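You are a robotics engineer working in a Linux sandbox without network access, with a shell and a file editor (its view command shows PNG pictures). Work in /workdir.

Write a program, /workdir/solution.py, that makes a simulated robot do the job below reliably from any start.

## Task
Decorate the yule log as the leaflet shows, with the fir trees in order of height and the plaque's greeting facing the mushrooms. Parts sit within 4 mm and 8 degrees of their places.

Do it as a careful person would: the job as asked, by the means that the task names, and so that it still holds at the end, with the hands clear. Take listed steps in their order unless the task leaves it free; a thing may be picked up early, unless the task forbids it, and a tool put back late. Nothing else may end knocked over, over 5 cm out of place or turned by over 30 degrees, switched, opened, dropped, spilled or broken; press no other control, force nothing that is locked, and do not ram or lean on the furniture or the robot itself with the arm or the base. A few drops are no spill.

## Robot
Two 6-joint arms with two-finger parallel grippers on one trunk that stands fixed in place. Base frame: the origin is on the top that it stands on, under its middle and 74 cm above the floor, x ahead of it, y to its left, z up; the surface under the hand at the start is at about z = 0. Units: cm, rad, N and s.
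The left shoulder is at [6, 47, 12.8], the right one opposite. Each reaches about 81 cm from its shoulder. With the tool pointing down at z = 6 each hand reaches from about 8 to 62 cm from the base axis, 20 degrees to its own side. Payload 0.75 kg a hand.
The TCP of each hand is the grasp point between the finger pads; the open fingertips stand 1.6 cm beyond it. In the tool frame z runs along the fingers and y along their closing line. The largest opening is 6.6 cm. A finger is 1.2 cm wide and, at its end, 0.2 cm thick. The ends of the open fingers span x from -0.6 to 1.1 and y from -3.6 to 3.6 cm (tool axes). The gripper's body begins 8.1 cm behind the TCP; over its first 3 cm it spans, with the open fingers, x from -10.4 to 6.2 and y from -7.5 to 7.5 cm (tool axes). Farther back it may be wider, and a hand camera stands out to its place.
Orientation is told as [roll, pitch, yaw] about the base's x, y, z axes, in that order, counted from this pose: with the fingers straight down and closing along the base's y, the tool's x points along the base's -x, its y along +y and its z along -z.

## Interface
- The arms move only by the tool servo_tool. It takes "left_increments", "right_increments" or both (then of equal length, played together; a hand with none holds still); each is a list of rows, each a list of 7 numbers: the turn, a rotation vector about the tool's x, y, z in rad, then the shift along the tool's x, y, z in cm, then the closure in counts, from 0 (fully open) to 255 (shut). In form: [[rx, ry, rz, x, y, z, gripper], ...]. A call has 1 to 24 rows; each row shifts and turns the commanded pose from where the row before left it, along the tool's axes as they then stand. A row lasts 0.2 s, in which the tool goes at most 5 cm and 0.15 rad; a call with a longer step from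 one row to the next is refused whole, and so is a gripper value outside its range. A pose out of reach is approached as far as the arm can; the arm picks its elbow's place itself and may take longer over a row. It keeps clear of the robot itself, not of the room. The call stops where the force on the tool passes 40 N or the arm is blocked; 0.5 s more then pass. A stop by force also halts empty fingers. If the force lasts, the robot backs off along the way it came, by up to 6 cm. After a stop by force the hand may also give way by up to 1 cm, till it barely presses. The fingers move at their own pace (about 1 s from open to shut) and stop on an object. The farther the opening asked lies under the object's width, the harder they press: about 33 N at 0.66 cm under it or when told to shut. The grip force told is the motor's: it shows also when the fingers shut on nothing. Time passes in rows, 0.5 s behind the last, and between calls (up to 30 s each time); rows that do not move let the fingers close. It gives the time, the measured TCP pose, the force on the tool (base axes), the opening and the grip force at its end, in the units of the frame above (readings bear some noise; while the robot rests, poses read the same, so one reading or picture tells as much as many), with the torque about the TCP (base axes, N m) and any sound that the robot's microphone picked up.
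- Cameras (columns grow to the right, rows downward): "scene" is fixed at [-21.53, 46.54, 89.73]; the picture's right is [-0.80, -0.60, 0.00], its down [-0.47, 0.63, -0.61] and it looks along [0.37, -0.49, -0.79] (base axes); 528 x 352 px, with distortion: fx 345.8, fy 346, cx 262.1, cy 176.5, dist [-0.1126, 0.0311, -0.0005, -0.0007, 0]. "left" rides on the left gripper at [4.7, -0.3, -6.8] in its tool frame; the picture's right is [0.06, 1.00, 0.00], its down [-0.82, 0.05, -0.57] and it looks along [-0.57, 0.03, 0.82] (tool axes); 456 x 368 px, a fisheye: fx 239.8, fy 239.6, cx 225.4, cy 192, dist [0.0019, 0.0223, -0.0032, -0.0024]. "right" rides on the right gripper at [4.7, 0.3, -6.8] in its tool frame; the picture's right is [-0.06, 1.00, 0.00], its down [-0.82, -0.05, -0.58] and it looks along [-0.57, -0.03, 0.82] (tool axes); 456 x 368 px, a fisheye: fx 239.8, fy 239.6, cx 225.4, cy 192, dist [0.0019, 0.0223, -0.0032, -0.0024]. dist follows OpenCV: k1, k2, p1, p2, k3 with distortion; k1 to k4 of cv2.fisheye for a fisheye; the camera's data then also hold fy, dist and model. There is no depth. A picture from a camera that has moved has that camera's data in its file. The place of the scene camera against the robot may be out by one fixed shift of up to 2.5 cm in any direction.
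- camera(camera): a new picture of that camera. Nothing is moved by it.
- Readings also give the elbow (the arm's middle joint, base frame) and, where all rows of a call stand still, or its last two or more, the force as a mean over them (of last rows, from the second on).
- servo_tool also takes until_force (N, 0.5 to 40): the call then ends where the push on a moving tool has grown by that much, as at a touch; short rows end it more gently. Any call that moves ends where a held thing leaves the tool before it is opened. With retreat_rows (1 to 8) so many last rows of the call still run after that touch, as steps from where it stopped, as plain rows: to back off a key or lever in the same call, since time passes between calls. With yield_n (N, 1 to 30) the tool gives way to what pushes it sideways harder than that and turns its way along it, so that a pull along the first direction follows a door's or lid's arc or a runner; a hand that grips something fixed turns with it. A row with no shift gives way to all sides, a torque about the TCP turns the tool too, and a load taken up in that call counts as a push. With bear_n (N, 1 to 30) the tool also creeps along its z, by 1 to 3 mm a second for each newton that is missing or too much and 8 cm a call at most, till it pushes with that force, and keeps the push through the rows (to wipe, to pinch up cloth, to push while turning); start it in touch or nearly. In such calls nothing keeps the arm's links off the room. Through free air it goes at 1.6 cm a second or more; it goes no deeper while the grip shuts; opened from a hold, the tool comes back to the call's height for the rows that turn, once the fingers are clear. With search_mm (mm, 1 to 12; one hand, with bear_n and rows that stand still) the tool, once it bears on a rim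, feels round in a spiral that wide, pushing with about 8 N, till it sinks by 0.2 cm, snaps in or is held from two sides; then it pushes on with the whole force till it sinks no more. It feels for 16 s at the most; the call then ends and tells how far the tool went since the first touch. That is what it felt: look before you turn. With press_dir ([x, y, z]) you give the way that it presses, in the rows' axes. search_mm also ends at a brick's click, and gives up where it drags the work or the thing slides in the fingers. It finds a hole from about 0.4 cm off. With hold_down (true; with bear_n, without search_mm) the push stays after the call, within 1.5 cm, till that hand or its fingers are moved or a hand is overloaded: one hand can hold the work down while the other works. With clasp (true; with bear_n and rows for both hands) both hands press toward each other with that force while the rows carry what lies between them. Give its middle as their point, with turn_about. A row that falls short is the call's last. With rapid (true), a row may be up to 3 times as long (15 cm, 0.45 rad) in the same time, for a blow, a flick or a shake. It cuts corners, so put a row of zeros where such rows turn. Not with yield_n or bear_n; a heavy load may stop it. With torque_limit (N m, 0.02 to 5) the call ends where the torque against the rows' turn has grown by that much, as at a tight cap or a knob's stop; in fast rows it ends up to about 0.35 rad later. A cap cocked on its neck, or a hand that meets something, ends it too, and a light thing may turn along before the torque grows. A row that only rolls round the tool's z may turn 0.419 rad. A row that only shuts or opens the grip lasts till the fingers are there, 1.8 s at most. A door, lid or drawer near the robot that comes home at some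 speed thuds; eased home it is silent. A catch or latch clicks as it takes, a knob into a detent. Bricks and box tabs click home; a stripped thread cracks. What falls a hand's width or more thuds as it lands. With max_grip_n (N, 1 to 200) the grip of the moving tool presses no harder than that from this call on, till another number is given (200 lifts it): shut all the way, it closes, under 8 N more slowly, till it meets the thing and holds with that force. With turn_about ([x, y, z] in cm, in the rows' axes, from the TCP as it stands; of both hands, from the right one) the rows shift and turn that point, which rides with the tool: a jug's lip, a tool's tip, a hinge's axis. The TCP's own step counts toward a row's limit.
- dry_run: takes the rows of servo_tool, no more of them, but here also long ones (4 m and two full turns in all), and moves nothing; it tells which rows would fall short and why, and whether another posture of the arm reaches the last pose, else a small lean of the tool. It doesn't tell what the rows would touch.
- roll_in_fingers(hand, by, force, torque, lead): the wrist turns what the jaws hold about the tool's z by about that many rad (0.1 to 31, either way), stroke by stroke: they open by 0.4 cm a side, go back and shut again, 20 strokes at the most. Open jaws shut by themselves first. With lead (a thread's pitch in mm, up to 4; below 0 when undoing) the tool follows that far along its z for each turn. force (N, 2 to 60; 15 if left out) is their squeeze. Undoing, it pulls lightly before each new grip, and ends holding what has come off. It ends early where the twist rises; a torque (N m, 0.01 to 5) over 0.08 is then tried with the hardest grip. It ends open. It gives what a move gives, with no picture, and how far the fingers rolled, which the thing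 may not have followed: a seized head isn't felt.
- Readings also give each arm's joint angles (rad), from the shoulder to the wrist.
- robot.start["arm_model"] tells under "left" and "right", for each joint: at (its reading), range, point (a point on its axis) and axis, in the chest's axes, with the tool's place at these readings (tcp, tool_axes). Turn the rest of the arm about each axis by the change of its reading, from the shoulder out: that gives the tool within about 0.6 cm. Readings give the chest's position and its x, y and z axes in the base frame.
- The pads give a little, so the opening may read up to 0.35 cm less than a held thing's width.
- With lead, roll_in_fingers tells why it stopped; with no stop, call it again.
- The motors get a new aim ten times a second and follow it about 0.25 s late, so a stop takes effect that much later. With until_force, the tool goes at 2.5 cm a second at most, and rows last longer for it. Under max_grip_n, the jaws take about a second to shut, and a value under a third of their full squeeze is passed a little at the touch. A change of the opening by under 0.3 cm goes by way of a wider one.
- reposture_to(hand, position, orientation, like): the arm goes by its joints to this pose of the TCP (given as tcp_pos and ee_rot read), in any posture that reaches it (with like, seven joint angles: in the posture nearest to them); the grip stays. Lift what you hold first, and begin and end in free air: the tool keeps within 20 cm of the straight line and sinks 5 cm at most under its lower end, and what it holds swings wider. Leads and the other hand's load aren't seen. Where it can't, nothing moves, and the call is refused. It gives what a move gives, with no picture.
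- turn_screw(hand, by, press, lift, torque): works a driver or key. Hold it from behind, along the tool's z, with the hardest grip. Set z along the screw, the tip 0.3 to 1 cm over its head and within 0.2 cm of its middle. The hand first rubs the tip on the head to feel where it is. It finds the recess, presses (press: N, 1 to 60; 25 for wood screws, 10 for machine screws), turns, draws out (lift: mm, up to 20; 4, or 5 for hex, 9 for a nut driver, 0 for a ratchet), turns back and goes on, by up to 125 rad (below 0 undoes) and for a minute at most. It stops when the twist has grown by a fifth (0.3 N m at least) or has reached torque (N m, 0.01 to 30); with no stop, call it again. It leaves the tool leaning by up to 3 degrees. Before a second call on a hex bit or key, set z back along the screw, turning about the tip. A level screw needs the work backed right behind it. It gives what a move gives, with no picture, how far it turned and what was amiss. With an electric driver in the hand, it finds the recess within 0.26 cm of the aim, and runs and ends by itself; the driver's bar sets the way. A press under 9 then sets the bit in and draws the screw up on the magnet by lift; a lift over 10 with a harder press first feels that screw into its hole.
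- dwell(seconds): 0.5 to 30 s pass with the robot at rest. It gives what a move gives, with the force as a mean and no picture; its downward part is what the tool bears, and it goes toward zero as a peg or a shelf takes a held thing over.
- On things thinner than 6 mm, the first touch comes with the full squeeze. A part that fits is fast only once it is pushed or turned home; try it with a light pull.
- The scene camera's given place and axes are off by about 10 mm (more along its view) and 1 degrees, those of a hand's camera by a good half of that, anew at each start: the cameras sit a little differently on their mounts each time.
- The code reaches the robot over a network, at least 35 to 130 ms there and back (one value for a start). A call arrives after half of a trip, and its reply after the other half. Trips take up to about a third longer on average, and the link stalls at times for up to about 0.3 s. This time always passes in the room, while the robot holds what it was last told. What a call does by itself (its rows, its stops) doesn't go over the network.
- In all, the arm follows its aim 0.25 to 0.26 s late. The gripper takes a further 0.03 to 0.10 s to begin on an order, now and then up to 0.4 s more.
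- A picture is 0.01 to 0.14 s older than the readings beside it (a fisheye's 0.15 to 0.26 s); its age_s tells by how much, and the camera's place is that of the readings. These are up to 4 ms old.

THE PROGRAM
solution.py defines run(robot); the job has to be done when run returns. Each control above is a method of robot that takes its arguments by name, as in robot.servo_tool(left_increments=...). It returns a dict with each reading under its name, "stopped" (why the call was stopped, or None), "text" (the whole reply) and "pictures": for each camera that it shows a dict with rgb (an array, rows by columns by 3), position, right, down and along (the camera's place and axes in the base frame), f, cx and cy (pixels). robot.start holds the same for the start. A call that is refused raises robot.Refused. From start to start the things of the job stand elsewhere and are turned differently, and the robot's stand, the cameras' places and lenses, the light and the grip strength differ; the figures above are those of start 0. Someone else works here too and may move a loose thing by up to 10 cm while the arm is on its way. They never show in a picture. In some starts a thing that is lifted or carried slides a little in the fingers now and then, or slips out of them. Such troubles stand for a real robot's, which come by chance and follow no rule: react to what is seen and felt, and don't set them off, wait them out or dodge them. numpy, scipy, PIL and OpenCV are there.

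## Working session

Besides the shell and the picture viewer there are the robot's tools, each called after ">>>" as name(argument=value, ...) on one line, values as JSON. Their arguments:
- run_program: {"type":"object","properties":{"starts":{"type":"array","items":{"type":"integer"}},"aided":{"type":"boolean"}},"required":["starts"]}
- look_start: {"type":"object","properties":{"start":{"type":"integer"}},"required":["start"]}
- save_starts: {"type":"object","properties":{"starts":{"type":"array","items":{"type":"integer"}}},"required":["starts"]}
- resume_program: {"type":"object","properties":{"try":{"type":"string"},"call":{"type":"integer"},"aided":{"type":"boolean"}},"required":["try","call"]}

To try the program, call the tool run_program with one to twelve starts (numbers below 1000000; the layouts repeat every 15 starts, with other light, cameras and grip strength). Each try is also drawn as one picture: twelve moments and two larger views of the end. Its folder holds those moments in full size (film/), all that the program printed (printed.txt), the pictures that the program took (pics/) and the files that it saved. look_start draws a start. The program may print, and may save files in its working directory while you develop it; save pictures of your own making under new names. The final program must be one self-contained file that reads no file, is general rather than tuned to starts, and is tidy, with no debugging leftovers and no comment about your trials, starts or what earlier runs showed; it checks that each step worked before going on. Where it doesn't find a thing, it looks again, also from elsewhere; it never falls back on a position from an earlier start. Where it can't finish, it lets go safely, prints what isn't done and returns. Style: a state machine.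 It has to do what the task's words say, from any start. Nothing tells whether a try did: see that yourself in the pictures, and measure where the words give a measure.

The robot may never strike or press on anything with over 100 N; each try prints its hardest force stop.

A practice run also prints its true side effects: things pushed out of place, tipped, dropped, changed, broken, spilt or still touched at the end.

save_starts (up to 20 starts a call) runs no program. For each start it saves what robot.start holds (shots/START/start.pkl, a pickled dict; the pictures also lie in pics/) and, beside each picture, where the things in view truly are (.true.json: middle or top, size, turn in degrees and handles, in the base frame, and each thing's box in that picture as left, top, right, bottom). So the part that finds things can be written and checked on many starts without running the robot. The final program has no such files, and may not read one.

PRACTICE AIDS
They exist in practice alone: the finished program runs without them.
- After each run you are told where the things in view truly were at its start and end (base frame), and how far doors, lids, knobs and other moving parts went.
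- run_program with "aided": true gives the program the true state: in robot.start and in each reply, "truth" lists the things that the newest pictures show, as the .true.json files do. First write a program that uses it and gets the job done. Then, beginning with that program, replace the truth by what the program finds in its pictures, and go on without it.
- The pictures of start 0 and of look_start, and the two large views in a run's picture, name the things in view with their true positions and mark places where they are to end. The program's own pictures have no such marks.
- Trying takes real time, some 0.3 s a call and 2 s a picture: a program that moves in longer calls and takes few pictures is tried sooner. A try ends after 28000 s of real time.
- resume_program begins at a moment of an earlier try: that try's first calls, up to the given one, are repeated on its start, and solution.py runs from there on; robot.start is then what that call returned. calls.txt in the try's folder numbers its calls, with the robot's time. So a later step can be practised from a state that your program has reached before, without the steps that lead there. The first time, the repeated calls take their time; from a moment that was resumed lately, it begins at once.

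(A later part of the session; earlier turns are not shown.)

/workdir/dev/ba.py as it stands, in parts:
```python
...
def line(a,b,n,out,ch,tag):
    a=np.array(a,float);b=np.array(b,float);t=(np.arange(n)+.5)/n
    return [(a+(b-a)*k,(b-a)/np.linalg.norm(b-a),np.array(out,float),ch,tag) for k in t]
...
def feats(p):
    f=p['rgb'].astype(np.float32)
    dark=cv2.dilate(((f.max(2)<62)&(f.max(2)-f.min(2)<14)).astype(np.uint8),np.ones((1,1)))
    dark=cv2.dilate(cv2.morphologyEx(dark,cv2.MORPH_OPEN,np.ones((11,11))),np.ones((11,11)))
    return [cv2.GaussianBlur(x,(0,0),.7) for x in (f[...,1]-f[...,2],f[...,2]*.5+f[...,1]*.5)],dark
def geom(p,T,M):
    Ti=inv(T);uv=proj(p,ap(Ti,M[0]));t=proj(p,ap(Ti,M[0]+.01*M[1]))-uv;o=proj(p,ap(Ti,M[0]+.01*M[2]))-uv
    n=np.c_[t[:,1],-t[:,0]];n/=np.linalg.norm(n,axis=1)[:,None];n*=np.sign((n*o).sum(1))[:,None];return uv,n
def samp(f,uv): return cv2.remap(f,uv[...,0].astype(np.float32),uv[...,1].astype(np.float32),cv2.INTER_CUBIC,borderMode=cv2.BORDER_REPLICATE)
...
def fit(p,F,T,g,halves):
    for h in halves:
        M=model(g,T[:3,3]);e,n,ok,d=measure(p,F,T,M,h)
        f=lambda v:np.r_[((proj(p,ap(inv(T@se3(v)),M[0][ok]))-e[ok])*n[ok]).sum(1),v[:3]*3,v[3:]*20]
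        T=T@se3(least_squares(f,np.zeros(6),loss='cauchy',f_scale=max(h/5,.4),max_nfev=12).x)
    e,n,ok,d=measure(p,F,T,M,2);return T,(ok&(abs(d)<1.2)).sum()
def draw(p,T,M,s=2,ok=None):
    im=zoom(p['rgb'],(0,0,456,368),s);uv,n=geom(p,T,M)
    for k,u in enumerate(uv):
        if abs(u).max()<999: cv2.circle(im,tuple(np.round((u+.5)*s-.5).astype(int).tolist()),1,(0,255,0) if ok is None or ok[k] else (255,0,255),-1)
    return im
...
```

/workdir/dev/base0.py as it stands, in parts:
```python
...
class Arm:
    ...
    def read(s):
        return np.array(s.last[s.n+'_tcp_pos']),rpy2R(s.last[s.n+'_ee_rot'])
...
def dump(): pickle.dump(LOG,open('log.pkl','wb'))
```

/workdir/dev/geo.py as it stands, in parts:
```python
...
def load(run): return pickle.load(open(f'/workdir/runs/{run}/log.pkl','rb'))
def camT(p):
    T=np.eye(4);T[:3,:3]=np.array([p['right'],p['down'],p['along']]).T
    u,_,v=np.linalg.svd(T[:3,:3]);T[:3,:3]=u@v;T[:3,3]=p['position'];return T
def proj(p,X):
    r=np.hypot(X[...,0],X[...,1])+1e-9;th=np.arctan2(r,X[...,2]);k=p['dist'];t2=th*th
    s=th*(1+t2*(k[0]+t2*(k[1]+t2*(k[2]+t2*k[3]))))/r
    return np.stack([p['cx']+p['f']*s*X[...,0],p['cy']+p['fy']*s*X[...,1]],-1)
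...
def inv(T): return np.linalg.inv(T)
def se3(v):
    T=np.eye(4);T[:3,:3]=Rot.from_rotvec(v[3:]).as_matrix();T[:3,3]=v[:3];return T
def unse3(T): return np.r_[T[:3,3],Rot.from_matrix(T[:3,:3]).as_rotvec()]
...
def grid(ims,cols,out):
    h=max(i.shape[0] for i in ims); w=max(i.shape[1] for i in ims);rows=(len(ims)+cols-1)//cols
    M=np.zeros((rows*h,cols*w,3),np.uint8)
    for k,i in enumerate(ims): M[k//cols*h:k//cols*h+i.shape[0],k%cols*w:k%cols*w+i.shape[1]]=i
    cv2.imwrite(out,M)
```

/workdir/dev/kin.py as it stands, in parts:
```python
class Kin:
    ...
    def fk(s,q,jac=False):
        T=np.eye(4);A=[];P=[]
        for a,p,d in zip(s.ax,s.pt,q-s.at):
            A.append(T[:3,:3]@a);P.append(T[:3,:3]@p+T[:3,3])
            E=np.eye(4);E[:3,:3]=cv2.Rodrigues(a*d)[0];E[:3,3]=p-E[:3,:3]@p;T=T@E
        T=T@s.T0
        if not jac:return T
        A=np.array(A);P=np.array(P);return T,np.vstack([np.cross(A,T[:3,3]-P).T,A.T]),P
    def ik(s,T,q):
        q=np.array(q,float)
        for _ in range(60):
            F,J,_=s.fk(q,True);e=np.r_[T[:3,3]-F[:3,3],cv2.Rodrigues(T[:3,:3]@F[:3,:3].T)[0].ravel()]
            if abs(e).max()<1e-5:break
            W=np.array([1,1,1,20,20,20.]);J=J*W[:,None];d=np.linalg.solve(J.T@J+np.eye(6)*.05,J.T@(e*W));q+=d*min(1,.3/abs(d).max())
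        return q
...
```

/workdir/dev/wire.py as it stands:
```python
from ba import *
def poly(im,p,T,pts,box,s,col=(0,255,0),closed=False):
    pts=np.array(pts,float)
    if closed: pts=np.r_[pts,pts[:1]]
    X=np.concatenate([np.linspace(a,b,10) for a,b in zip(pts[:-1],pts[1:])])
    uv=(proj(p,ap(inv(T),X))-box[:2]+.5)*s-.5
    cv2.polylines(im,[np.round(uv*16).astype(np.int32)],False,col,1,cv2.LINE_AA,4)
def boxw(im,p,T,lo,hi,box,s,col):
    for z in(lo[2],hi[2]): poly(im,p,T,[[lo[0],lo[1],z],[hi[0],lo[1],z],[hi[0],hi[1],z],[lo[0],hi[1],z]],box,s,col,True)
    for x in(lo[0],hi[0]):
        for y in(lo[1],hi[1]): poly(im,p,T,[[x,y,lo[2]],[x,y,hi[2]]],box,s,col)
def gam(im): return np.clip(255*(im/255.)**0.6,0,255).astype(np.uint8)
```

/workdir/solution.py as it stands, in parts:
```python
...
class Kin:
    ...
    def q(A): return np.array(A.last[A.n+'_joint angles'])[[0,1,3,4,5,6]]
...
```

View /workdir/view/a.png

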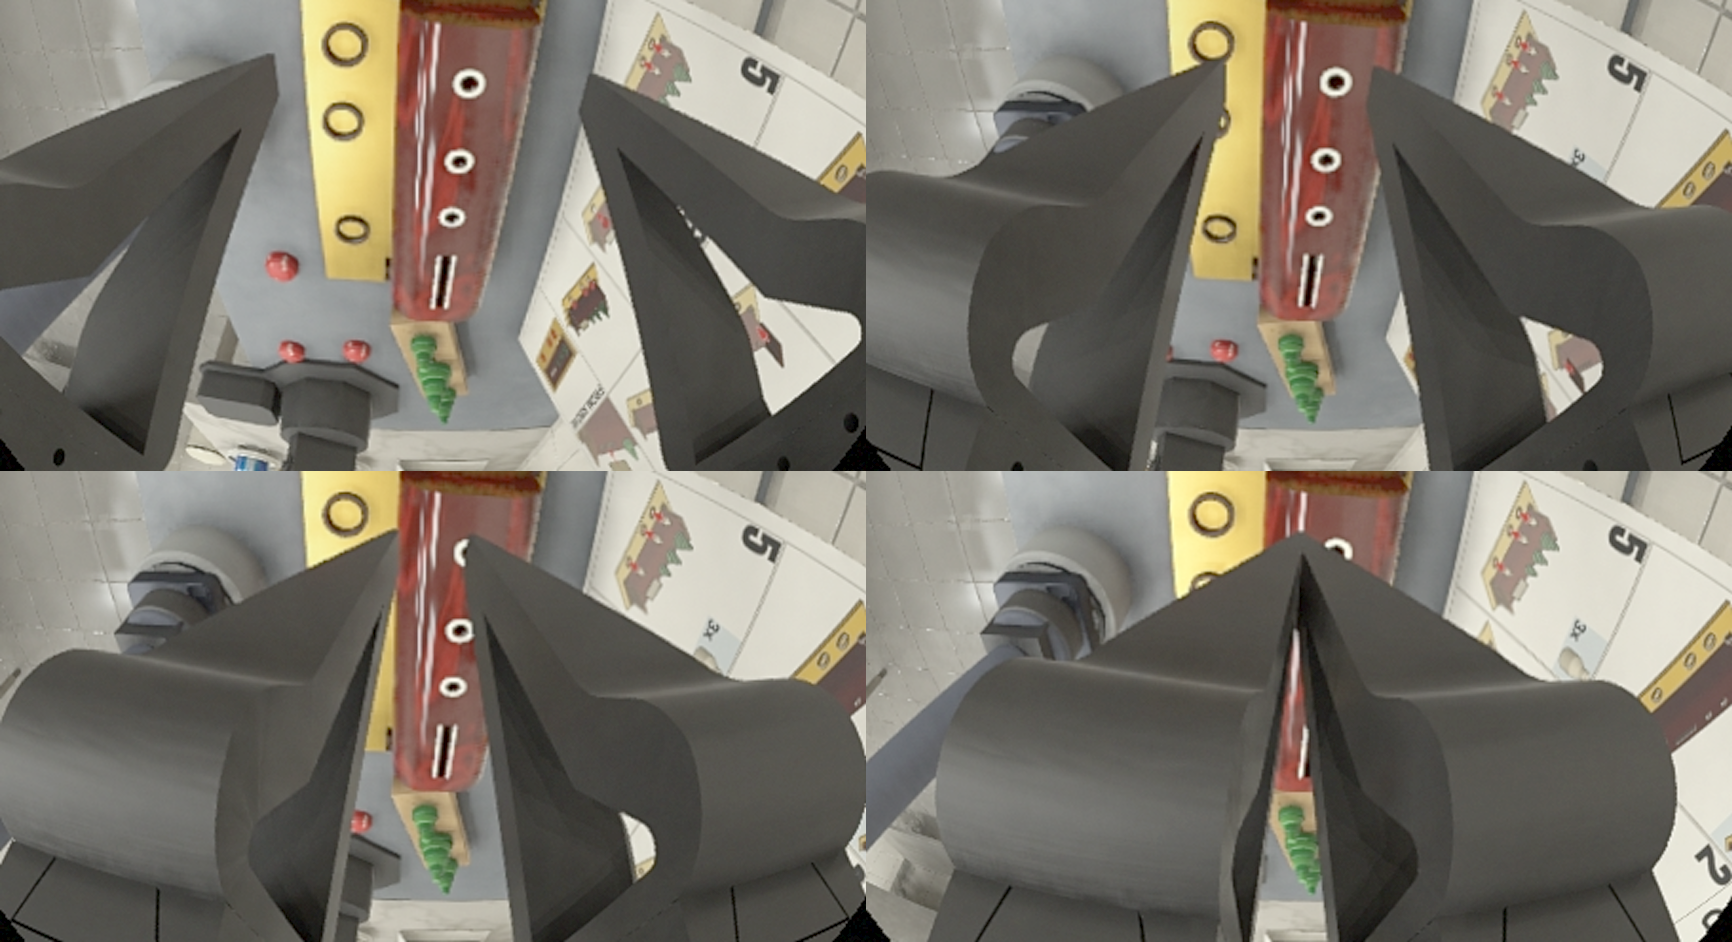

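```bash
cd /workdir/dev; cat > fing.py <<'EOF'
from wire import *
import warnings; warnings.simplefilter('ignore')
def nominal(c):
    s=1 if c=='left' else -1
    al=np.array([-.573,.035*s,.819]);rt=np.array([.061*s,.998,0]);dn=np.cross(al,rt)
    T=np.eye(4);T[:3,:3]=Rot.from_matrix(np.array([rt,dn,al]).T).as_matrix();T[:3,3]=[4.71,-.28*s,-6.87];return T
G=dict(ax=.55,ay=.15,bx=-.55,by=0.,tz=1.6,tx=.55,tx2=-.55,cx=1.9,cy=1.3,dx=-1.6,dy=0.,ty=0.)
def fmodel(g,gap):
    E=[]
    for s in(1,-1):
        P=lambda x,y,z:[x,s*(gap/2+y),z]
        A=np.array(P(g['ax'],g['ay'],1.6));C=np.array(P(g['cx'],g['cy'],-1.6))
        E+=line(A+.06*(C-A),C,16,[1,s,0],0,'o')
        B=np.array(P(g['bx'],g['by'],1.6));D=np.array(P(g['dx'],g['dy'],-4.5))
        E+=line(B+.05*(D-B),D,24,[0,-s,0],0,'i')
        E+=line(P(.4,g['ty'],g['tz']),P(-.4,g['ty'],g['tz']),6,[0,-s,0],0,'t')
    return [np.array([e[i] for e in E]) for i in range(5)]
def fmeasure(p,F,T,M,half):
    uv,n=geom(p,T,M);s=np.arange(-half-1,half+1.01,.5);q=uv[:,None]+s[None,:,None]*n[:,None]
    pr=samp(F,q);g=pr[:,2:]-pr[:,:-2];s=s[1:-1]
    ins=np.maximum(samp(F,q[:,1:-1]-4*n[:,None]),samp(F,q[:,1:-1]-8*n[:,None]))
    k=np.argmax(g*np.exp(-.5*(s/half)**2)*(ins<70),1);i=np.arange(len(k));k=np.clip(k,1,len(s)-2)
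    for _ in range(2): k=np.clip(k+(g[i,k+1]>g[i,k])-1*(g[i,k-1]>g[i,k]),1,len(s)-2)
    a,b,c=g[i,k-1],g[i,k],g[i,k+1];d=s[k]+.5*np.clip(.5*(a-c)/np.minimum(a-2*b+c,-1e-6),-1,1)
    e=uv+d[:,None]*n;ok=(b>5)&(e[:,0]>4)&(e[:,0]<451)&(e[:,1]>4)&(e[:,1]<363)&(ins[i,k]<70)
    return e,n,ok,d
def ff(p): return cv2.GaussianBlur(p['rgb'].astype(np.float32).mean(2),(0,0),.7)
def fba(C,G,keys,halves):
    for h in halves:
        nk=len(keys);A=np.zeros((nk+6*len(C),)*2);b=np.zeros(len(A));rs=[]
        for i,v in enumerate(C):
            T=v['N']@se3(v['x']);v['n']=0
            for p,F,gap in v['pics']:
                M=fmodel(G,gap);e,n,ok,d=fmeasure(p,F,T,M,h)
                f=lambda X,T:((proj(p,ap(inv(T),X[ok]))-e[ok])*n[ok]).sum(1)
                r=f(M[0],T);J=np.zeros((len(r),len(A)))
                for k,key in enumerate(keys):
                    g=dict(G);g[key]+=1e-4;J[:,k]=(f(fmodel(g,gap)[0],T)-r)/1e-4
                for k in range(6): J[:,nk+6*i+k]=(f(M[0],v['N']@se3(v['x']+np.eye(6)[k]*1e-5))-r)/1e-5
                w=1/(1+(r/max(h/3,.5))**2)/max(1,h/3)**2;A+=J.T@(J*w[:,None]);b-=J.T@(w*r);rs.append(r);v['n']+=(abs(r)<1).sum()/len(v['pics'])
        pw=np.r_[np.ones(nk)*1,np.tile([6,6,6,1e4,1e4,1e4],len(C))]
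        x=np.linalg.solve(A+np.diag(pw),b-pw*np.r_[np.zeros(nk),np.concatenate([v['x'] for v in C])])
        for k,key in enumerate(keys):G[key]+=x[k]
        for i,v in enumerate(C):v['x']=v['x']+x[nk+6*i:nk+6*i+6]
    print('med',np.median(abs(np.concatenate(rs))),{k:round(float(x),3) for k,x in G.items()})
if __name__=='__main__':
    C=[]
    for s in range(15):
        st=pickle.load(open(f'../shots/{s}/start.pkl','rb'))
        for c in('left','right'):
            p=st['pictures'][c];pics=[(p,ff(p),6.6)]
            if s in(5,7):
                for t,cc,r,l in load(f'005_start{s}'):
                    if cc==c and t in('g0','g70','g140','g200','view'): pics.append((r['pictures'][c],ff(r['pictures'][c]),{'g70':4.8,'g140':3.0,'g200':1.41}.get(t,6.6)))
            C.append(dict(s=s,c=c,N=nominal(c),x=np.zeros(6),pics=pics))
    fba(C,G,['ax','bx','cx','cy','dx'],[40,40,30,30,30,20,20,20,15,15,10,10])
    fba(C,G,['ax','ay','bx','by','cx','cy','dx','dy','ty'],[10,10,10,6,6,6,4,4,4,3,3,3,2,2,2,2,2])
    for v in C: print(v['s'],v['c'][0],int(v['n']),v['x'][:3],np.degrees(v['x'][3:]),end='\n' if v['c']=='right' else ' | ')
    print(np.mean([v['x'] for v in C],0)*[1,1,1,57,57,57],np.std([v['x'] for v in C],0)*[1,1,1,57,57,57])
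    pickle.dump((G,{(v['s'],v['c']):v['N']@se3(v['x']) for v in C}),open('F.pkl','wb'))
    grid([draw(v['pics'][0][0],v['N']@se3(v['x']),fmodel(G,6.6),1)[110:] for v in C[8:20]],4,'../view/a.png')
EOF
time python3 fing.py
```

```text
med 0.2786334007978451 {'ax': 1.091, 'ay': 0.15, 'bx': 0.013, 'by': 0.0, 'tz': 1.6, 'tx': 0.55, 'tx2': -0.55, 'cx': 1.73, 'cy': 1.492, 'dx': -1.098, 'dy': 0.0, 'ty': 0.0}
med 0.09729795902968008 {'ax': 1.029, 'ay': 0.152, 'bx': 0.065, 'by': -0.014, 'tz': 1.6, 'tx': 0.55, 'tx2': -0.55, 'cx': 1.646, 'cy': 1.569, 'dx': -2.187, 'dy': 0.605, 'ty': 0.013}
0 l 83 [-0.79 -0.14  0.24] [ 0.3  -0.32  0.54] | 0 r 84 [-0.34 -0.19  0.37] [ 0.36  0.05 -0.2 ]
1 l 71 [-0.51 -0.13  0.56] [0.42 0.03 0.62] | 1 r 85 [ 0.44 -0.22 -0.33] [-0.23  0.28  0.05]
2 l 82 [ 0.3  -0.18  0.13] [-0.43  0.4  -0.25] | 2 r 86 [-0.25  0.37  0.  ] [-0.34  0.01 -0.4 ]
3 l 81 [-0.29 -0.36  0.76] [ 0.2  -0.04  0.07] | 3 r 85 [ 0.14 -0.06  0.09] [ 0.19  0.42 -0.23]
4 l 81 [0.06 0.03 0.35] [ 0.13  0.12 -0.67] | 4 r 83 [ 0.22  0.04 -0.69] [0.09 0.06 0.1 ]
5 l 78 [ 0.19 -0.12 -0.29] [0.22 0.49 0.54] | 5 r 78 [-0.32  0.08  0.8 ] [0.04 0.38 0.54]
6 l 85 [ 0.13 -0.1  -0.15] [0.02 0.24 0.12] | 6 r 88 [ 0.23 -0.19 -1.46] [ 0.56 -0.13  0.57]
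7 l 80 [-0.16 -0.27 -0.05] [ 0.04  0.7  -0.06] | 7 r 76 [ 0.76 -0.48 -0.05] [-0.26 -0.65  0.01]
8 l 80 [ 0.23  0.05 -0.75] [ 0.23  0.35 -0.28] | 8 r 86 [ 0.31 -0.11 -0.31] [ 0.1  -0.09  0.48]
9 l 71 [-0.04  0.49 -0.04] [ 0.19 -0.03  0.3 ] | 9 r 80 [ 0.18 -0.05  0.43] [ 0.09 -0.21  0.09]
10 l 81 [0.26 0.02 0.49] [-0.36  0.23  0.17] | 10 r 83 [ 0.19 -0.33  0.47] [ 0.02  0.41 -0.48]
11 l 77 [0.31 0.11 0.09] [-0.38  0.4   0.66] | 11 r 88 [-0.22 -0.25 -0.11] [ 0.24 -0.31 -0.16]
12 l 86 [-0.01 -0.25  0.67] [0.55 0.51 0.31] | 12 r 87 [-0.28  0.26  0.22] [-0.37  0.19 -0.17]
13 l 76 [0.18 0.08 0.44] [-0.42  0.4   0.17] | 13 r 86 [-0.04  0.62  0.23] [-0.56 -0.37 -0.54]
14 l 83 [-0.42  0.58  0.16] [ 0.38  0.08 -0.58] | 14 r 88 [-0.09 -0.38 -0.87] [ 0.16 -0.31 -0.06]
[ 0.01 -0.04  0.05  0.04  0.11  0.04] [0.32 0.27 0.5  0.3  0.31 0.37]
real	0m17.986s
user	0m34.680s
sys	0m0.180s
```

View /workdir/view/a.png

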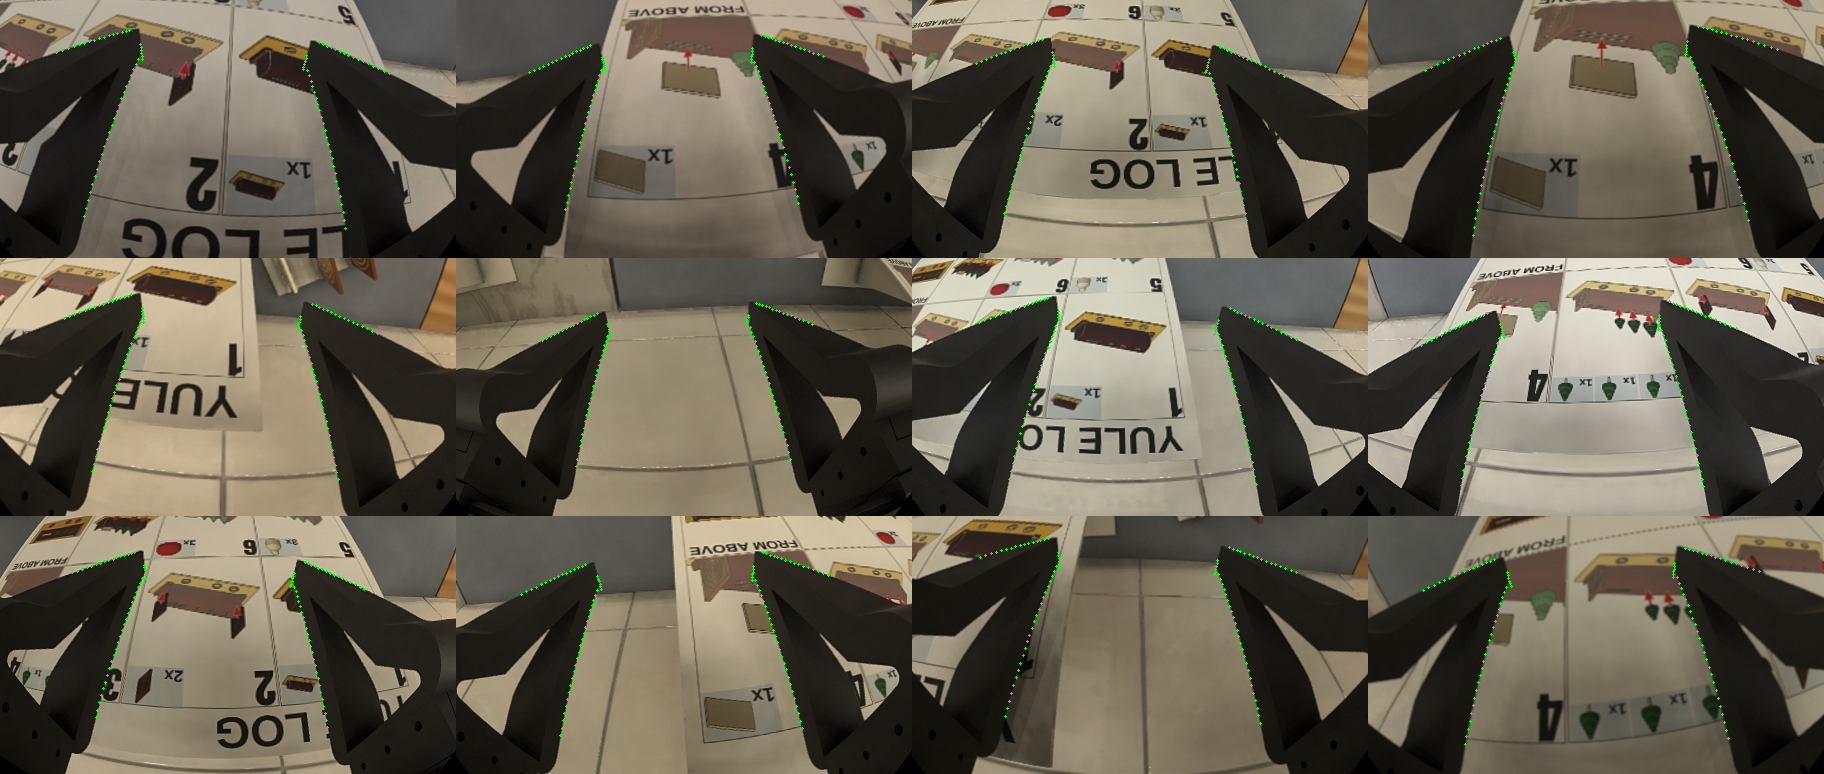

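```bash
cd /workdir/dev
cat > an2.py <<'EOF'
from ba import *
import warnings; warnings.simplefilter('ignore')
exec(open('kin.py').read())
_,G=pickle.load(open('V2.pkl','rb'));G.update(zb=.6,hx=2.5,rz=1.2,wy=13.9,wz=2.3)
FG,X=pickle.load(open('F.pkl','rb'))
out={}
for s,runs in((5,['005_start5']),(7,['005_start7','004_start7'])):
    st=pickle.load(open(f'../shots/{s}/start.pkl','rb'))
    for c in('left','right'):
        O=[];E=None
        for run in runs:
          for t,cc,r,l in load(run):
            if cc!=c or t[:1]=='g' and t!='g0':continue
            lg=[x for x in r['truth'] if x['name']=='yule log']
            if not lg or (run[:3]=='004' and lg[0]['centre'][1]!=-2.2):continue
            p=r['pictures'][c];T=camT(p);T[:3,3]-=[*lg[0]['centre'][:2],0];F=feats(p);best=(0,0)
            for a in((-.08,-.04,0,.04,.08) if E is None else(-.02,0,.02)):
                for b in(-.03,0,.03):
                    x=fit(p,F,T@(E if E is not None else np.eye(4))@se3(np.r_[0,0,0,a,b,0]),G,[12,8,5,3,2])
                    if x[1]>best[1]:best=x
            if best[1]<110:continue
            if E is None:E=inv(T)@best[0]
            Tc=best[0].copy();Tc[:3,3]+=[*lg[0]['centre'][:2],0]
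            O.append(dict(t=t,n=best[1],Tc=Tc,Tr=camT(p),q=np.array(l[c+'_joint angles'])[[0,1,3,4,5,6]],F=l[c+'_wrist_force']))
        out[s,c]=(Kin(st,c).__dict__,O,X[s,c])
pickle.dump(out,open('O.pkl','wb'))
EOF
cat > an3.py <<'EOF'
from ba import *
from fing import nominal
exec(open('kin.py').read())
out=pickle.load(open('O.pkl','rb'))
for key,(kd,O,X) in out.items():
    K=Kin.__new__(Kin);K.__dict__=kd;N=nominal(key[1])
    for o in O:
        o['q2']=K.ik(o['Tr']@inv(N),o['q']);o['qt']=K.ik(o['Tc']@inv(X),o['q'])
    def res(x):
        R=[]
        for o in O:
            q=o['q2'];T,J,P=K.fk(q,True);r=lambda a,b:np.hypot(*(a-P[0])[:2])-np.hypot(*(b-P[0])[:2])
            W=T[:3,3]-T[:3,2]*12;sag=np.zeros(6)
            g=np.array([[np.cross(J[3:,j],pt-P[j])[2] if j<=k else 0 for j in range(6)] for k,pt in((1,P[2]),(4,P[4]),(5,W))])
            sag=-(np.array([.8,.6,1.])@g)/100
            d=unse3(inv(K.fk(q+x[:6]+sag*np.array([0,x[12],x[13],0,x[14],0]))@X@se3(x[6:12]))@o['Tc']);R.append(d*[10,10,10,57*3,57*3,57*3])
        return np.array(R)
    x=least_squares(lambda x:np.r_[res(x).ravel(),x[:6]/.04,x[6:9]/.05,x[9:12]/.004,x[12:]/.03],np.zeros(15),loss='soft_l1').x
    print(key,'dq(deg)',np.degrees(x[:6]),'dX',x[6:9],np.degrees(x[9:12]),'sag',x[12:]*1000)
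    for o,r in zip(O,res(x)): print('  ',o['t'],o['n'],'qt-q',np.degrees(o['qt']-o['q2']),'res mm',r[:3],'deg',r[3:]/3,'q',o['q'])
EOF
python3 an2.py; python3 an3.py
```

```text
(5, 'left') dq(deg) [-0.05  0.04  0.1  -1.19  1.4   0.78] dX [0.05 0.03 0.03] [-0.07 -0.08 -0.19] sag [ -0.73 -15.63  -1.96]
   g0 245 qt-q [-0.22  0.07 -0.36 -1.05  1.26  0.72] res mm [ 0.2  -0.2   0.19] deg [-0.07  0.04  0.04] q [ 1.29  0.    1.59 -0.01  1.55 -0.27]
   g0 246 qt-q [-0.28  0.16 -0.5  -1.04  1.37  0.67] res mm [0.59 0.14 0.18] deg [-0.01  0.03  0.02] q [ 1.3   0.    1.59 -0.01  1.55 -0.28]
   view 206 qt-q [-0.12  0.26 -0.78 -1.02  1.52  0.85] res mm [-0.18  0.71  0.31] deg [-0.03  0.04 -0.01] q [ 1.3   0.45  1.15 -0.01  1.54 -0.27]
   view 137 qt-q [-0.24  0.17 -0.54 -0.78  1.31  0.55] res mm [-0.05 -0.    0.86] deg [ 0.05  0.03 -0.12] q [ 1.49  0.3   1.59 -0.15  0.77  0.26]
   view 144 qt-q [-0.06  0.17 -0.43 -0.95  1.57  0.82] res mm [-0.43 -0.37  0.49] deg [-0.11 -0.07 -0.03] q [ 1.19  0.14  1.59  0.17  1.38 -1.45]
   view 116 qt-q [-0.25  0.25 -0.64 -1.23  2.05  0.71] res mm [ 0.32  0.34 -0.59] deg [-0.02 -0.28 -0.02] q [ 0.86 -0.13  2.24  0.93  0.98 -1.76]
   view 211 qt-q [-0.84 -0.18 -0.11 -0.95  1.27  0.07] res mm [ 1.75 -1.19 -0.45] deg [-0.03  0.1  -0.  ] q [ 1.2  -0.53  2.37 -0.    1.12 -0.02]
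   view 243 qt-q [-0.58 -0.33  0.13 -1.16  1.17  0.45] res mm [ 2.03 -0.95  0.17] deg [-0.03  0.11 -0.04] q [ 1.57 -0.31  2.26 -0.02  1.18  0.53]
   sweep 163 qt-q [-0.17  0.13 -0.58 -0.97  1.44  0.69] res mm [-0.    0.39  0.08] deg [-0.05 -0.01  0.03] q [ 1.32  0.25  1.42  0.06  1.22 -0.27]
   sweep 157 qt-q [-0.22 -0.01 -0.4  -1.    1.28  0.67] res mm [ 0.39  0.18 -0.37] deg [-0.15  0.05  0.05] q [ 1.35  0.27  1.39  0.1   1.25 -0.23]
   sweep 162 qt-q [-0.04  0.12 -0.64 -0.92  1.64  0.83] res mm [-1.17  0.62 -0.31] deg [ 0.07 -0.07 -0.05] q [ 1.32  0.27  1.41  0.07  1.22 -0.27]
   sweep 160 qt-q [-0.19  0.47 -1.16 -0.67  2.07  0.69] res mm [-0.29  1.36  0.47] deg [ 0.27 -0.22 -0.28] q [ 1.28  0.26  1.45  0.03  1.18 -0.31]
   sweep 165 qt-q [-0.16  0.14 -0.55 -0.97  1.43  0.7 ] res mm [-0.03  0.16  0.21] deg [-0.01 -0.01  0.03] q [ 1.31  0.25  1.42  0.07  1.22 -0.28]
(5, 'right') dq(deg) [ 0.88  1.24 -0.26 -2.83  1.12 -0.1 ] dX [-0.01  0.04  0.01] [-0.08 -0.02  0.01] sag [ -7.28 -14.41   0.71]
   g0 248 qt-q [ 0.85  1.14 -0.91 -2.68  1.19 -0.18] res mm [0.02 0.58 0.2 ] deg [0.01 0.16 0.02] q [ 1.3   0.    1.59 -0.01  1.55 -0.27]
   g0 250 qt-q [ 0.86  1.19 -0.99 -2.69  1.22 -0.18] res mm [0.04 0.86 0.26] deg [0.01 0.16 0.02] q [ 1.3   0.01  1.58 -0.01  1.55 -0.27]
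   view 131 qt-q [ 0.78  1.43 -1.78 -2.81  1.76 -0.24] res mm [-1.21  1.92  0.24] deg [0.16 0.06 0.01] q [ 1.3   0.46  1.14 -0.01  1.54 -0.27]
   view 173 qt-q [ 0.93  1.06 -1.09 -2.69  1.6   0.01] res mm [-0.12  1.15 -0.57] deg [-0.04  0.15  0.13] q [ 1.19  0.15  1.58  0.17  1.38 -1.46]
   view 222 qt-q [ 1.36  0.67 -0.33 -3.35  0.98  0.74] res mm [ 0.85 -1.42 -0.97] deg [-0.27 -0.38 -0.11] q [ 1.2  -0.52  2.37  0.    1.12 -0.02]
   view 230 qt-q [ 1.01  1.17 -0.38 -3.33  0.95  0.51] res mm [-0.34 -1.4   1.13] deg [-0.07 -0.51 -0.05] q [ 1.57 -0.3   2.25 -0.02  1.19  0.53]
(7, 'left') dq(deg) [-0.28  0.17 -0.09 -0.73  1.81 -0.84] dX [0.07 0.03 0.02] [-0.13  0.01 -0.08] sag [0.4  4.35 5.54]
   g0 248 qt-q [-0.44  0.25 -0.07 -0.63  1.75 -0.95] res mm [ 0.05 -0.01  0.05] deg [ 0.01 -0.05  0.  ] q [ 1.29  0.    1.58 -0.01  1.55 -0.27]
   g0 247 qt-q [-0.38  0.2  -0.03 -0.68  1.72 -0.89] res mm [-0.19 -0.04 -0.11] deg [-0.02  0.    0.03] q [ 1.29  0.    1.58 -0.01  1.55 -0.27]
   view 207 qt-q [-0.32  0.29 -0.29 -0.7   1.88 -0.82] res mm [-0.35  0.65 -0.34] deg [-0.03  0.03  0.03] q [ 1.3   0.45  1.15 -0.01  1.54 -0.27]
   view 132 qt-q [-0.54  0.15  0.26 -0.43  1.46 -1.14] res mm [ 0.79 -0.96  0.43] deg [ 0.03 -0.07 -0.11] q [ 1.49  0.3   1.59 -0.15  0.77  0.26]
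   view 165 qt-q [-0.27  0.24 -0.11 -0.56  1.97 -0.82] res mm [-0.67  0.24  0.01] deg [-0.02 -0.08  0.01] q [ 1.19  0.14  1.58  0.17  1.39 -1.46]
   view 124 qt-q [-0.77  0.46 -0.51 -0.68  2.59 -1.15] res mm [ 1.5   0.92 -1.34] deg [-0.13 -0.29  0.02] q [ 0.86 -0.13  2.24  0.93  0.98 -1.76]
   view 211 qt-q [-0.91 -0.11  0.21 -0.66  1.74 -1.12] res mm [ 1.14 -0.99 -0.65] deg [-0.04  0.22 -0.2 ] q [ 1.2  -0.52  2.37  0.    1.11 -0.02]
   view 246 qt-q [-0.81 -0.14  0.5  -0.97  1.76 -1.1 ] res mm [ 2.58 -1.3   0.5 ] deg [0.11 0.29 0.08] q [ 1.58 -0.3   2.25 -0.02  1.18  0.53]
   sweep 169 qt-q [-0.35  0.23 -0.15 -0.6   1.85 -0.92] res mm [-0.36  0.46 -0.2 ] deg [-0.01 -0.06  0.02] q [ 1.32  0.24  1.42  0.06  1.22 -0.27]
   sweep 160 qt-q [-0.34  0.14  0.06 -0.72  1.73 -0.9 ] res mm [-0.26 -0.16 -0.35] deg [0.   0.01 0.1 ] q [ 1.35  0.27  1.39  0.1   1.25 -0.24]
   sweep 170 qt-q [-0.33  0.24 -0.1  -0.54  1.75 -0.89] res mm [-0.72  0.28  0.17] deg [-0.05 -0.1  -0.03] q [ 1.32  0.27  1.41  0.07  1.23 -0.27]
   sweep 165 qt-q [-0.24  0.37 -0.32 -0.61  1.91 -0.73] res mm [-1.07  0.87  0.47] deg [ 0.02 -0.02 -0.06] q [ 1.28  0.26  1.45  0.03  1.19 -0.31]
   sweep 173 qt-q [-0.43  0.2  -0.   -0.58  1.7  -0.96] res mm [ 0.11 -0.14  0.02] deg [-0.04 -0.03 -0.01] q [ 1.31  0.26  1.42  0.06  1.21 -0.27]
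    250 qt-q [-0.36  0.26 -0.05 -0.65  1.69 -0.93] res mm [-0.25  0.05  0.35] deg [-0.02 -0.06  0.07] q [ 1.31  0.07  1.44 -0.01  1.63 -0.26]
    221 qt-q [-0.48  0.32 -0.18 -0.69  1.7  -0.89] res mm [0.7  0.2  0.36] deg [-0.05  0.04 -0.06] q [ 1.28  0.3   1.46 -0.05  1.54 -0.28]
    211 qt-q [-0.42  0.32 -0.24 -0.73  1.87 -0.78] res mm [0.35 0.37 0.05] deg [ 0.05  0.11 -0.06] q [ 1.28  0.35  1.49 -0.01  1.3  -0.29]
    155 qt-q [-0.49  0.44 -0.21 -0.78  1.62 -0.86] res mm [0.94 0.28 1.12] deg [-0.02  0.11 -0.04] q [ 1.27  0.32  1.58 -0.08  1.49 -0.29]
(7, 'right') dq(deg) [-0.42  0.23 -0.37  0.6   1.12 -1.56] dX [-0.01  0.02  0.01] [-0.14 -0.05 -0.03] sag [-1.54  8.37  0.71]
   g0 245 qt-q [-0.4   0.23 -0.17  0.63  1.02 -1.51] res mm [0.22 0.14 0.35] deg [0.05 0.05 0.06] q [ 1.3   0.    1.59 -0.01  1.55 -0.27]
   g0 249 qt-q [-0.34  0.16 -0.11  0.62  0.96 -1.51] res mm [0.58 0.08 0.23] deg [-0.02  0.06 -0.01] q [ 1.3   0.01  1.58 -0.01  1.55 -0.27]
   view 138 qt-q [-0.41  0.18 -0.21  0.51  0.92 -1.64] res mm [-0.22  0.3   0.35] deg [-0.07 -0.01 -0.13] q [ 1.3   0.46  1.14 -0.01  1.54 -0.27]
   view 219 qt-q [-0.39  0.23 -0.38  0.73  1.48 -1.49] res mm [ 0.21  0.74 -0.27] deg [0.04 0.21 0.18] q [ 1.19  0.15  1.58  0.17  1.38 -1.45]
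   view 160 qt-q [-0.82  0.19 -0.42  0.88  1.57 -1.99] res mm [-1.45  1.37 -1.01] deg [-0.27  0.12 -0.15] q [ 0.86 -0.13  2.24  0.94  0.98 -1.77]
   view 186 qt-q [-0.28  0.02  0.04  0.21  0.83 -1.13] res mm [-0.05 -0.62  0.09] deg [-0.16 -0.28 -0.05] q [ 1.21 -0.52  2.37 -0.    1.12 -0.02]
   view 234 qt-q [-0.28  0.21  0.08  0.19  1.08 -0.94] res mm [-0.29 -1.32  0.6 ] deg [ 0.1  -0.48  0.04] q [ 1.58 -0.3   2.25 -0.02  1.18  0.54]
```

```bash
cd /workdir
mkdir -p src; python3 - <<'EOF'
import sys; sys.path.insert(0,'/workdir/dev')
from ba import *
np.set_printoptions(precision=4)
R0=np.diag([-1.,1,-1])
for c in('left','right'):
    X=[]
    for run in('005_start5','005_start7','004_start7'):
        for t,cc,r,l in load(run):
            if cc==c:
                T=np.eye(4);T[:3,:3]=Rot.from_euler('xyz',l[c+'_ee_rot']).as_matrix()@R0;T[:3,3]=l[c+'_tcp_pos'];X.append(unse3(inv(T)@camT(r['pictures'][c])))
    print(c,np.median(X,0),np.std(X,0),se3(np.median(X,0))[:3,:3].T)
EOF
cat > src/10_geometry.py <<'EOF'
"""Decorates the yule log: end plates, fir trees, plaque, mushroom stems, mushroom caps.

Lengths are in cm and angles in rad unless a name says degrees. A pose is a 4 x 4 matrix.
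"""
import itertools
import time

import cv2
import numpy as np
from scipy.optimize import least_squares
from scipy.spatial.transform import Rotation


class Trouble(Exception):
    """A step did not work; the state machine decides what follows."""


# ---------------------------------------------------------------- poses

TOOL_DOWN = np.diag([-1.0, 1.0, -1.0, 1.0])
UP = np.array([0.0, 0.0, 1.0])


def pose(shift=(0, 0, 0), turn=(0, 0, 0)):
    T = np.eye(4)
    T[:3, :3] = cv2.Rodrigues(np.array(turn, float))[0]
    T[:3, 3] = shift
    return T


def flat_pose(x, y, yaw=0.0, z=0.0):
    return pose((x, y, z), (0, 0, yaw))


def from_twist(v):
    return pose(v[:3], v[3:6])


def to_twist(T):
    return np.r_[T[:3, 3], Rotation.from_matrix(T[:3, :3]).as_rotvec()]


def inverse(T):
    out = np.eye(4)
    out[:3, :3] = T[:3, :3].T
    out[:3, 3] = -T[:3, :3].T @ T[:3, 3]
    return out


def apply(T, points):
    return np.asarray(points, float) @ T[:3, :3].T + T[:3, 3]


def shifted(T, by):
    out = T.copy()
    out[:3, 3] += by
    return out


def yaw_of(T):
    return np.arctan2(T[1, 0], T[0, 0])


def lean_of(T):
    return np.arccos(np.clip(T[2, 2], -1, 1))


def wrap(angle):
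    return (angle + np.pi) % (2 * np.pi) - np.pi


def unit(v):
    v = np.asarray(v, float)
    return v / (np.linalg.norm(v, axis=-1, keepdims=True) + 1e-12)


def tool_pose(point, heading_deg, tilt_deg=0.0):
    """Fingers down and leaning by tilt towards the heading, the way that the camera looks."""
    heading, tilt = np.radians([heading_deg, tilt_deg])
    return pose(point, (0, 0, heading)) @ pose(turn=(0, -tilt, 0)) @ TOOL_DOWN
EOF
cat > src/20_arm.py <<'EOF'


# ---------------------------------------------------------------- the arms

JOINTS = [0, 1, 3, 4, 5, 6]
FULL_GAP = 6.6
ROW_SHIFT, ROW_TURN, ROWS_PER_CALL = 4.0, 0.13, 24
FRICTION_LAG = np.array([2.0, 17.0, 6.0, 3.0, 3.0, 3.0]) * 1e-3
JOINT_STEP = 1.2e-3


class Chain:
    """Kinematics of one arm, with its calibration: six joint offsets and three sags."""

    def __init__(self, start, name):
        model = start["arm_model"][name]
        chest = np.array(start["chest position"])
        self.home = np.array(model["at"])[JOINTS]
        self.limits = np.array(model["range"])[JOINTS]
        self.points = np.array(model["point"])[JOINTS] + chest
        self.axes = unit(np.array(model["axis"])[JOINTS])
        self.tool = pose(chest + model["tcp"], Rotation.from_matrix(np.transpose(model["tool_axes"])).as_rotvec())
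        self.calibration = np.zeros(9)

    def frames(self, q):
        """The tool's pose, and each joint's axis and point, at the joint angles q."""
        T, link = np.eye(4), np.eye(4)
        axes, points = np.empty((6, 3)), np.empty((6, 3))
        for i in range(6):
            axes[i] = T[:3, :3] @ self.axes[i]
            points[i] = T[:3, :3] @ self.points[i] + T[:3, 3]
            link[:3, :3] = cv2.Rodrigues(self.axes[i] * (q[i] - self.home[i]))[0]
            link[:3, 3] = self.points[i] - link[:3, :3] @ self.points[i]
            T = T @ link
        return T @ self.tool, axes, points

    def read_pose(self, q):
        return self.frames(q)[0]

    def errors(self, q, calibration=None):
        """How far the joints truly stand from their readings q."""
        calibration = self.calibration if calibration is None else calibration
        T, axes, points = self.frames(q)
        masses = ((0.8, points[2]), (0.6, points[4]), (1.0, T[:3, 3] - 12 * T[:3, 2]))
        out = calibration[:6].copy()
        for k, joint in enumerate((1, 2, 4)):
            lever = sum(mass * (at - points[joint]) for mass, at in masses[k:])
            out[joint] -= calibration[6 + k] * (axes[joint, 0] * lever[1] - axes[joint, 1] * lever[0]) / 100
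        return out

    def true_pose(self, q, calibration=None):
        return self.read_pose(q + self.errors(q, calibration))

    def solve(self, goal, q):
        """Joint angles near q that read as the goal, or None."""
        q = np.array(q, float)
        weight = np.array([1, 1, 1, 20, 20, 20.0])
        for _ in range(40):
            T, axes, points = self.frames(q)
            miss = weight * np.r_[goal[:3, 3] - T[:3, 3], cv2.Rodrigues(goal[:3, :3] @ T[:3, :3].T)[0].ravel()]
            if np.abs(miss).max() < 1e-3:
                return q
            J = np.vstack([np.cross(axes, T[:3, 3] - points).T, axes.T]) * weight[:, None]
            step = np.linalg.solve(J.T @ J + 0.05 * np.eye(6), J.T @ miss)
            q += step * min(1.0, 0.4 / np.abs(step).max())
        return None

    def solve_true(self, goal, q):
        """Joint readings near q at which the tool truly is at the goal, or None."""
        true = self.solve(goal, q)
        return None if true is None else true - self.errors(true - self.calibration[:6])

    def posture(self, goal):
        """Joint readings for the goal with the elbow up and the wrist bent down, or None."""
        wrist = goal[:3, 3] - 20 * goal[:3, 2] - self.points[1]
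        if np.linalg.norm(wrist) > 60:
            return None
        home = self.points[4] - self.points[1]
        waist = self.home[0] + self.axes[0, 2] * wrap(np.arctan2(wrist[1], wrist[0]) - np.arctan2(home[1], home[0]))
        q = np.array([waist, 0.0, 1.7, 0.0, 1.3, 0.0])
        T, axes, _ = self.frames(q)
        q[5] = np.arctan2(np.cross(T[:3, 1], goal[:3, 1]) @ axes[5], T[:3, 1] @ goal[:3, 1])
        q = self.solve_true(goal, q)
        if q is None:
            return None
        q[5] = wrap(q[5])
        return q if self.allows(q) and q[4] > 0.3 else None

    def allows(self, q, margin=0.06):
        return bool(np.all(q > self.limits[:, 0] + margin) and np.all(q < self.limits[:, 1] - margin) and q[2] > 0.38)


class Arm:
    """Moves one arm to true poses, making up for the friction and softness of its joints."""

    def __init__(self, robot, name):
        self.robot, self.name = robot, name
        self.chain = Chain(robot.start, name)
        self.q = self.chain.home.copy()
        self.take(robot.start)
        self.aim = self.q.copy()
        self.bias = np.zeros(6)
        self.lag = FRICTION_LAG.copy()
        self.way = np.zeros(6)
        self.closure = 0

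    def take(self, reply):
        read = pose(reply[self.name + "_tcp_pos"], Rotation.from_euler("xyz", reply[self.name + "_ee_rot"]).as_rotvec())
        angles = np.array(reply[self.name + "_joint angles"])[JOINTS]
        q = self.chain.solve(read @ TOOL_DOWN, angles)
        self.q = angles if q is None else q
        self.gap = reply[self.name + "_finger_gap"]

    @property
    def pose(self):
        return self.chain.true_pose(self.q)

    def line(self, goal, end=None, start=None, step=ROW_SHIFT):
        """Joint readings along a straight line to the goal; end is its posture where that is far off."""
        q = self.q if start is None else start
        end = self.chain.solve_true(goal, q) if end is None else end
        if end is None or not self.chain.allows(end, 0.02):
            return None
        first, origin = q, self.chain.true_pose(q)[:3, 3]
        count = int(np.ceil(max(np.linalg.norm(goal[:3, 3] - origin) / step, np.abs(end - q).max() / 0.2, 1)))
        path = []
        for share in np.arange(1, count) / count:
            T = self.chain.true_pose(first + share * (end - first))
            T[:3, 3] = origin + share * (goal[:3, 3] - origin)
            q = self.chain.solve_true(T, first + share * (end - first))
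            if q is None or not self.chain.allows(q, 0.02):
                return None
            path.append(q)
        return path + [end]

    def rows(self, aims):
        """Rows of servo_tool that lead from the present aim through the given ones."""
        rows, last = [], self.aim
        for aim in aims:
            for pieces in range(1, 40):
                poses = [self.chain.read_pose(last + (aim - last) * k / pieces) for k in range(pieces + 1)]
                steps = np.array([to_twist(inverse(a) @ b) for a, b in zip(poses, poses[1:])])
                if (np.linalg.norm(steps[:, :3], axis=1).max() < 4.9
                        and np.linalg.norm(steps[:, 3:], axis=1).max() < ROW_TURN):
                    break
            rows += [[*map(float, s[3:]), *map(float, s[:3]), self.closure] for s in steps]
            last = aim
        return rows

    def send(self, rows, **options):
        for k in range(0, len(rows), ROWS_PER_CALL):
            reply = self.robot.servo_tool(**{self.name + "_increments": rows[k:k + ROWS_PER_CALL]}, **options)
            self.take(reply)
            if reply["stopped"]:
                self.forget_aim()
                raise Trouble(f"the {self.name} arm was stopped: {reply['stopped']}")

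    def forget_aim(self):
        self.aim, self.way, self.bias = self.q.copy(), np.zeros(6), np.zeros(6)

    def follow(self, path, free=True, **options):
        """Goes through the joint readings of a path. In free air the joints' lag is learnt from it."""
        aims, last, offset = [], self.q, self.aim - self.q
        travel = np.zeros(6)
        for q in path:
            way = np.where(np.abs(q - last) > JOINT_STEP, np.sign(q - last), 0)
            turned = (way != 0) & (way != self.way)
            far = np.abs(q - last) > 0.02
            offset = np.where(turned | far, self.bias + way * self.lag, offset)
            travel = np.where(turned, 0, travel) + np.abs(q - last)
            self.way = np.where(way != 0, way, self.way)
            last = np.where(way != 0, q, last)
            aims.append(last + offset)
        self.send(self.rows(aims), **options)
        self.aim = aims[-1]
        if not free:
            return
        if np.linalg.norm(self.chain.read_pose(path[-1])[:3, 3] - self.chain.read_pose(self.q)[:3, 3]) > 2.2:
            self.forget_aim()
            raise Trouble(f"the {self.name} arm fell short")
        surprise = np.where(travel > 0.012, self.aim - self.q - self.bias - self.way * self.lag, 0)
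        self.bias += 0.45 * surprise
        self.lag = np.clip(self.lag + 0.15 * surprise * self.way, 0.3 * FRICTION_LAG, 2.0 * FRICTION_LAG)

    def go(self, goal, step=ROW_SHIFT, free=True):
        path = self.line(goal, step=step)
        if path is None:
            raise Trouble(f"the {self.name} arm cannot reach its goal")
        self.follow(path, free)

    def settle(self, goal, within=0.12, tries=4):
        """Goes to the goal and corrects until the readings are that near to it."""
        for _ in range(tries):
            miss = to_twist(inverse(goal) @ self.pose)
            if np.linalg.norm(miss[:3]) < within and np.linalg.norm(miss[3:]) < 0.012 + within / 20:
                return
            self.go(goal, step=2.0)

    def set_gap(self, gap, **options):
        self.closure = int(round(255 * np.clip(1 - gap / FULL_GAP, 0, 1)))
        self.send([[0, 0, 0, 0, 0, 0, self.closure]], **options)
EOF
cat > dev/exp4.py <<'EOF'

import pickle
LOG=[]
def snap(robot,A,tag='',other=None):
    time.sleep(.3); r=robot.camera(camera=A.name); LOG.append((tag,A.name,r,dict(q=A.q,oq=None if other is None else other.q)))
def travel(A,T):
    q=A.chain.posture(T);p=A.line(T,q);A.follow(p)
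def run(robot):
    np.set_printoptions(precision=1,suppress=True,linewidth=200)
    L,R=Arm(robot,'left'),Arm(robot,'right')
    L.chain.calibration=np.r_[np.radians([-.28,.17,-.09,-.73,1.81,-.84]),0,.004,.005]
    R.chain.calibration=np.r_[np.radians([-.42,.23,-.37,.6,1.12,-1.56]),0,.008,0]
    travel(L,tool_pose([18,25,28],0));travel(R,tool_pose([18,-25,28],0))
    def rep(A,T,tag):
        print(tag,'miss mm',10*(A.pose[:3,3]-T[:3,3]),'deg',np.degrees(to_twist(inverse(T)@A.pose)[3:]),'bias',A.bias*1e3,'lag',A.lag*1e3)
    for p,h,t in(([19,10,20],0,10),([19,-8,19],-90,25),([8,24,14],-60,0)):
        T=tool_pose(p,h,t);travel(L,T);rep(L,T,'travel')
        for k in range(2): L.go(T);rep(L,T,' corr')
        for k in range(4): T=shifted(T,[0,0,-1 if k else -2.5]);L.go(T,step=1);rep(L,T,' down')
        T=shifted(T,[.2,-.2,0])
        for k in range(2): L.go(T);rep(L,T,' side')
        L.go(shifted(T,[0,0,5]))
    travel(R,tool_pose([17,-14,30],90,50))
    for p,h,t in(([17,12,22],0,0),([17,12,22],-90,0),([17,12,22],-180,0),([17,12,22],-270+10,0)):
        T=tool_pose(p,h,t);q=L.chain.posture(T)
        if q is None: print('no posture',h);continue
        travel(L,T);snap(robot,R,'hand',L)
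    travel(L,tool_pose([17,25,22],-60,0))
    travel(R,tool_pose([17,-20,26],90,20))
    for tl,tr in((55,55),(50,50),(45,45),(60,35),(40,40)):
        travel(L,tool_pose([18,2.5,24],-90,tl))
        for sep in(5,):
            T=tool_pose([18,2.5-sep,24],90,tr);path=R.line(T,R.chain.posture(T))
            rows=R.rows(path);print(tl,tr,sep,len(rows),robot.dry_run(right_increments=rows))
    pickle.dump(LOG,open('log.pkl','wb'))
EOF
cat src/10* src/20* dev/exp4.py > solution.py
```

```text
left [ 4.7104 -0.2885 -6.8724 -0.4892 -0.4614  1.4605] [0.0208 0.0196 0.0167 0.001  0.0008 0.001 ] [[ 0.0589  0.9983  0.0001]
 [-0.8172  0.0483 -0.5743]
 [-0.5734  0.0337  0.8186]]
right [ 4.7408  0.3399 -6.8764 -0.4697 -0.4989  1.5749] [0.0362 0.0367 0.0152 0.0009 0.001  0.0006] [[-0.0605  0.9982 -0.0001]
 [-0.8161 -0.0495 -0.5758]
 [-0.5748 -0.0347  0.8176]]
```

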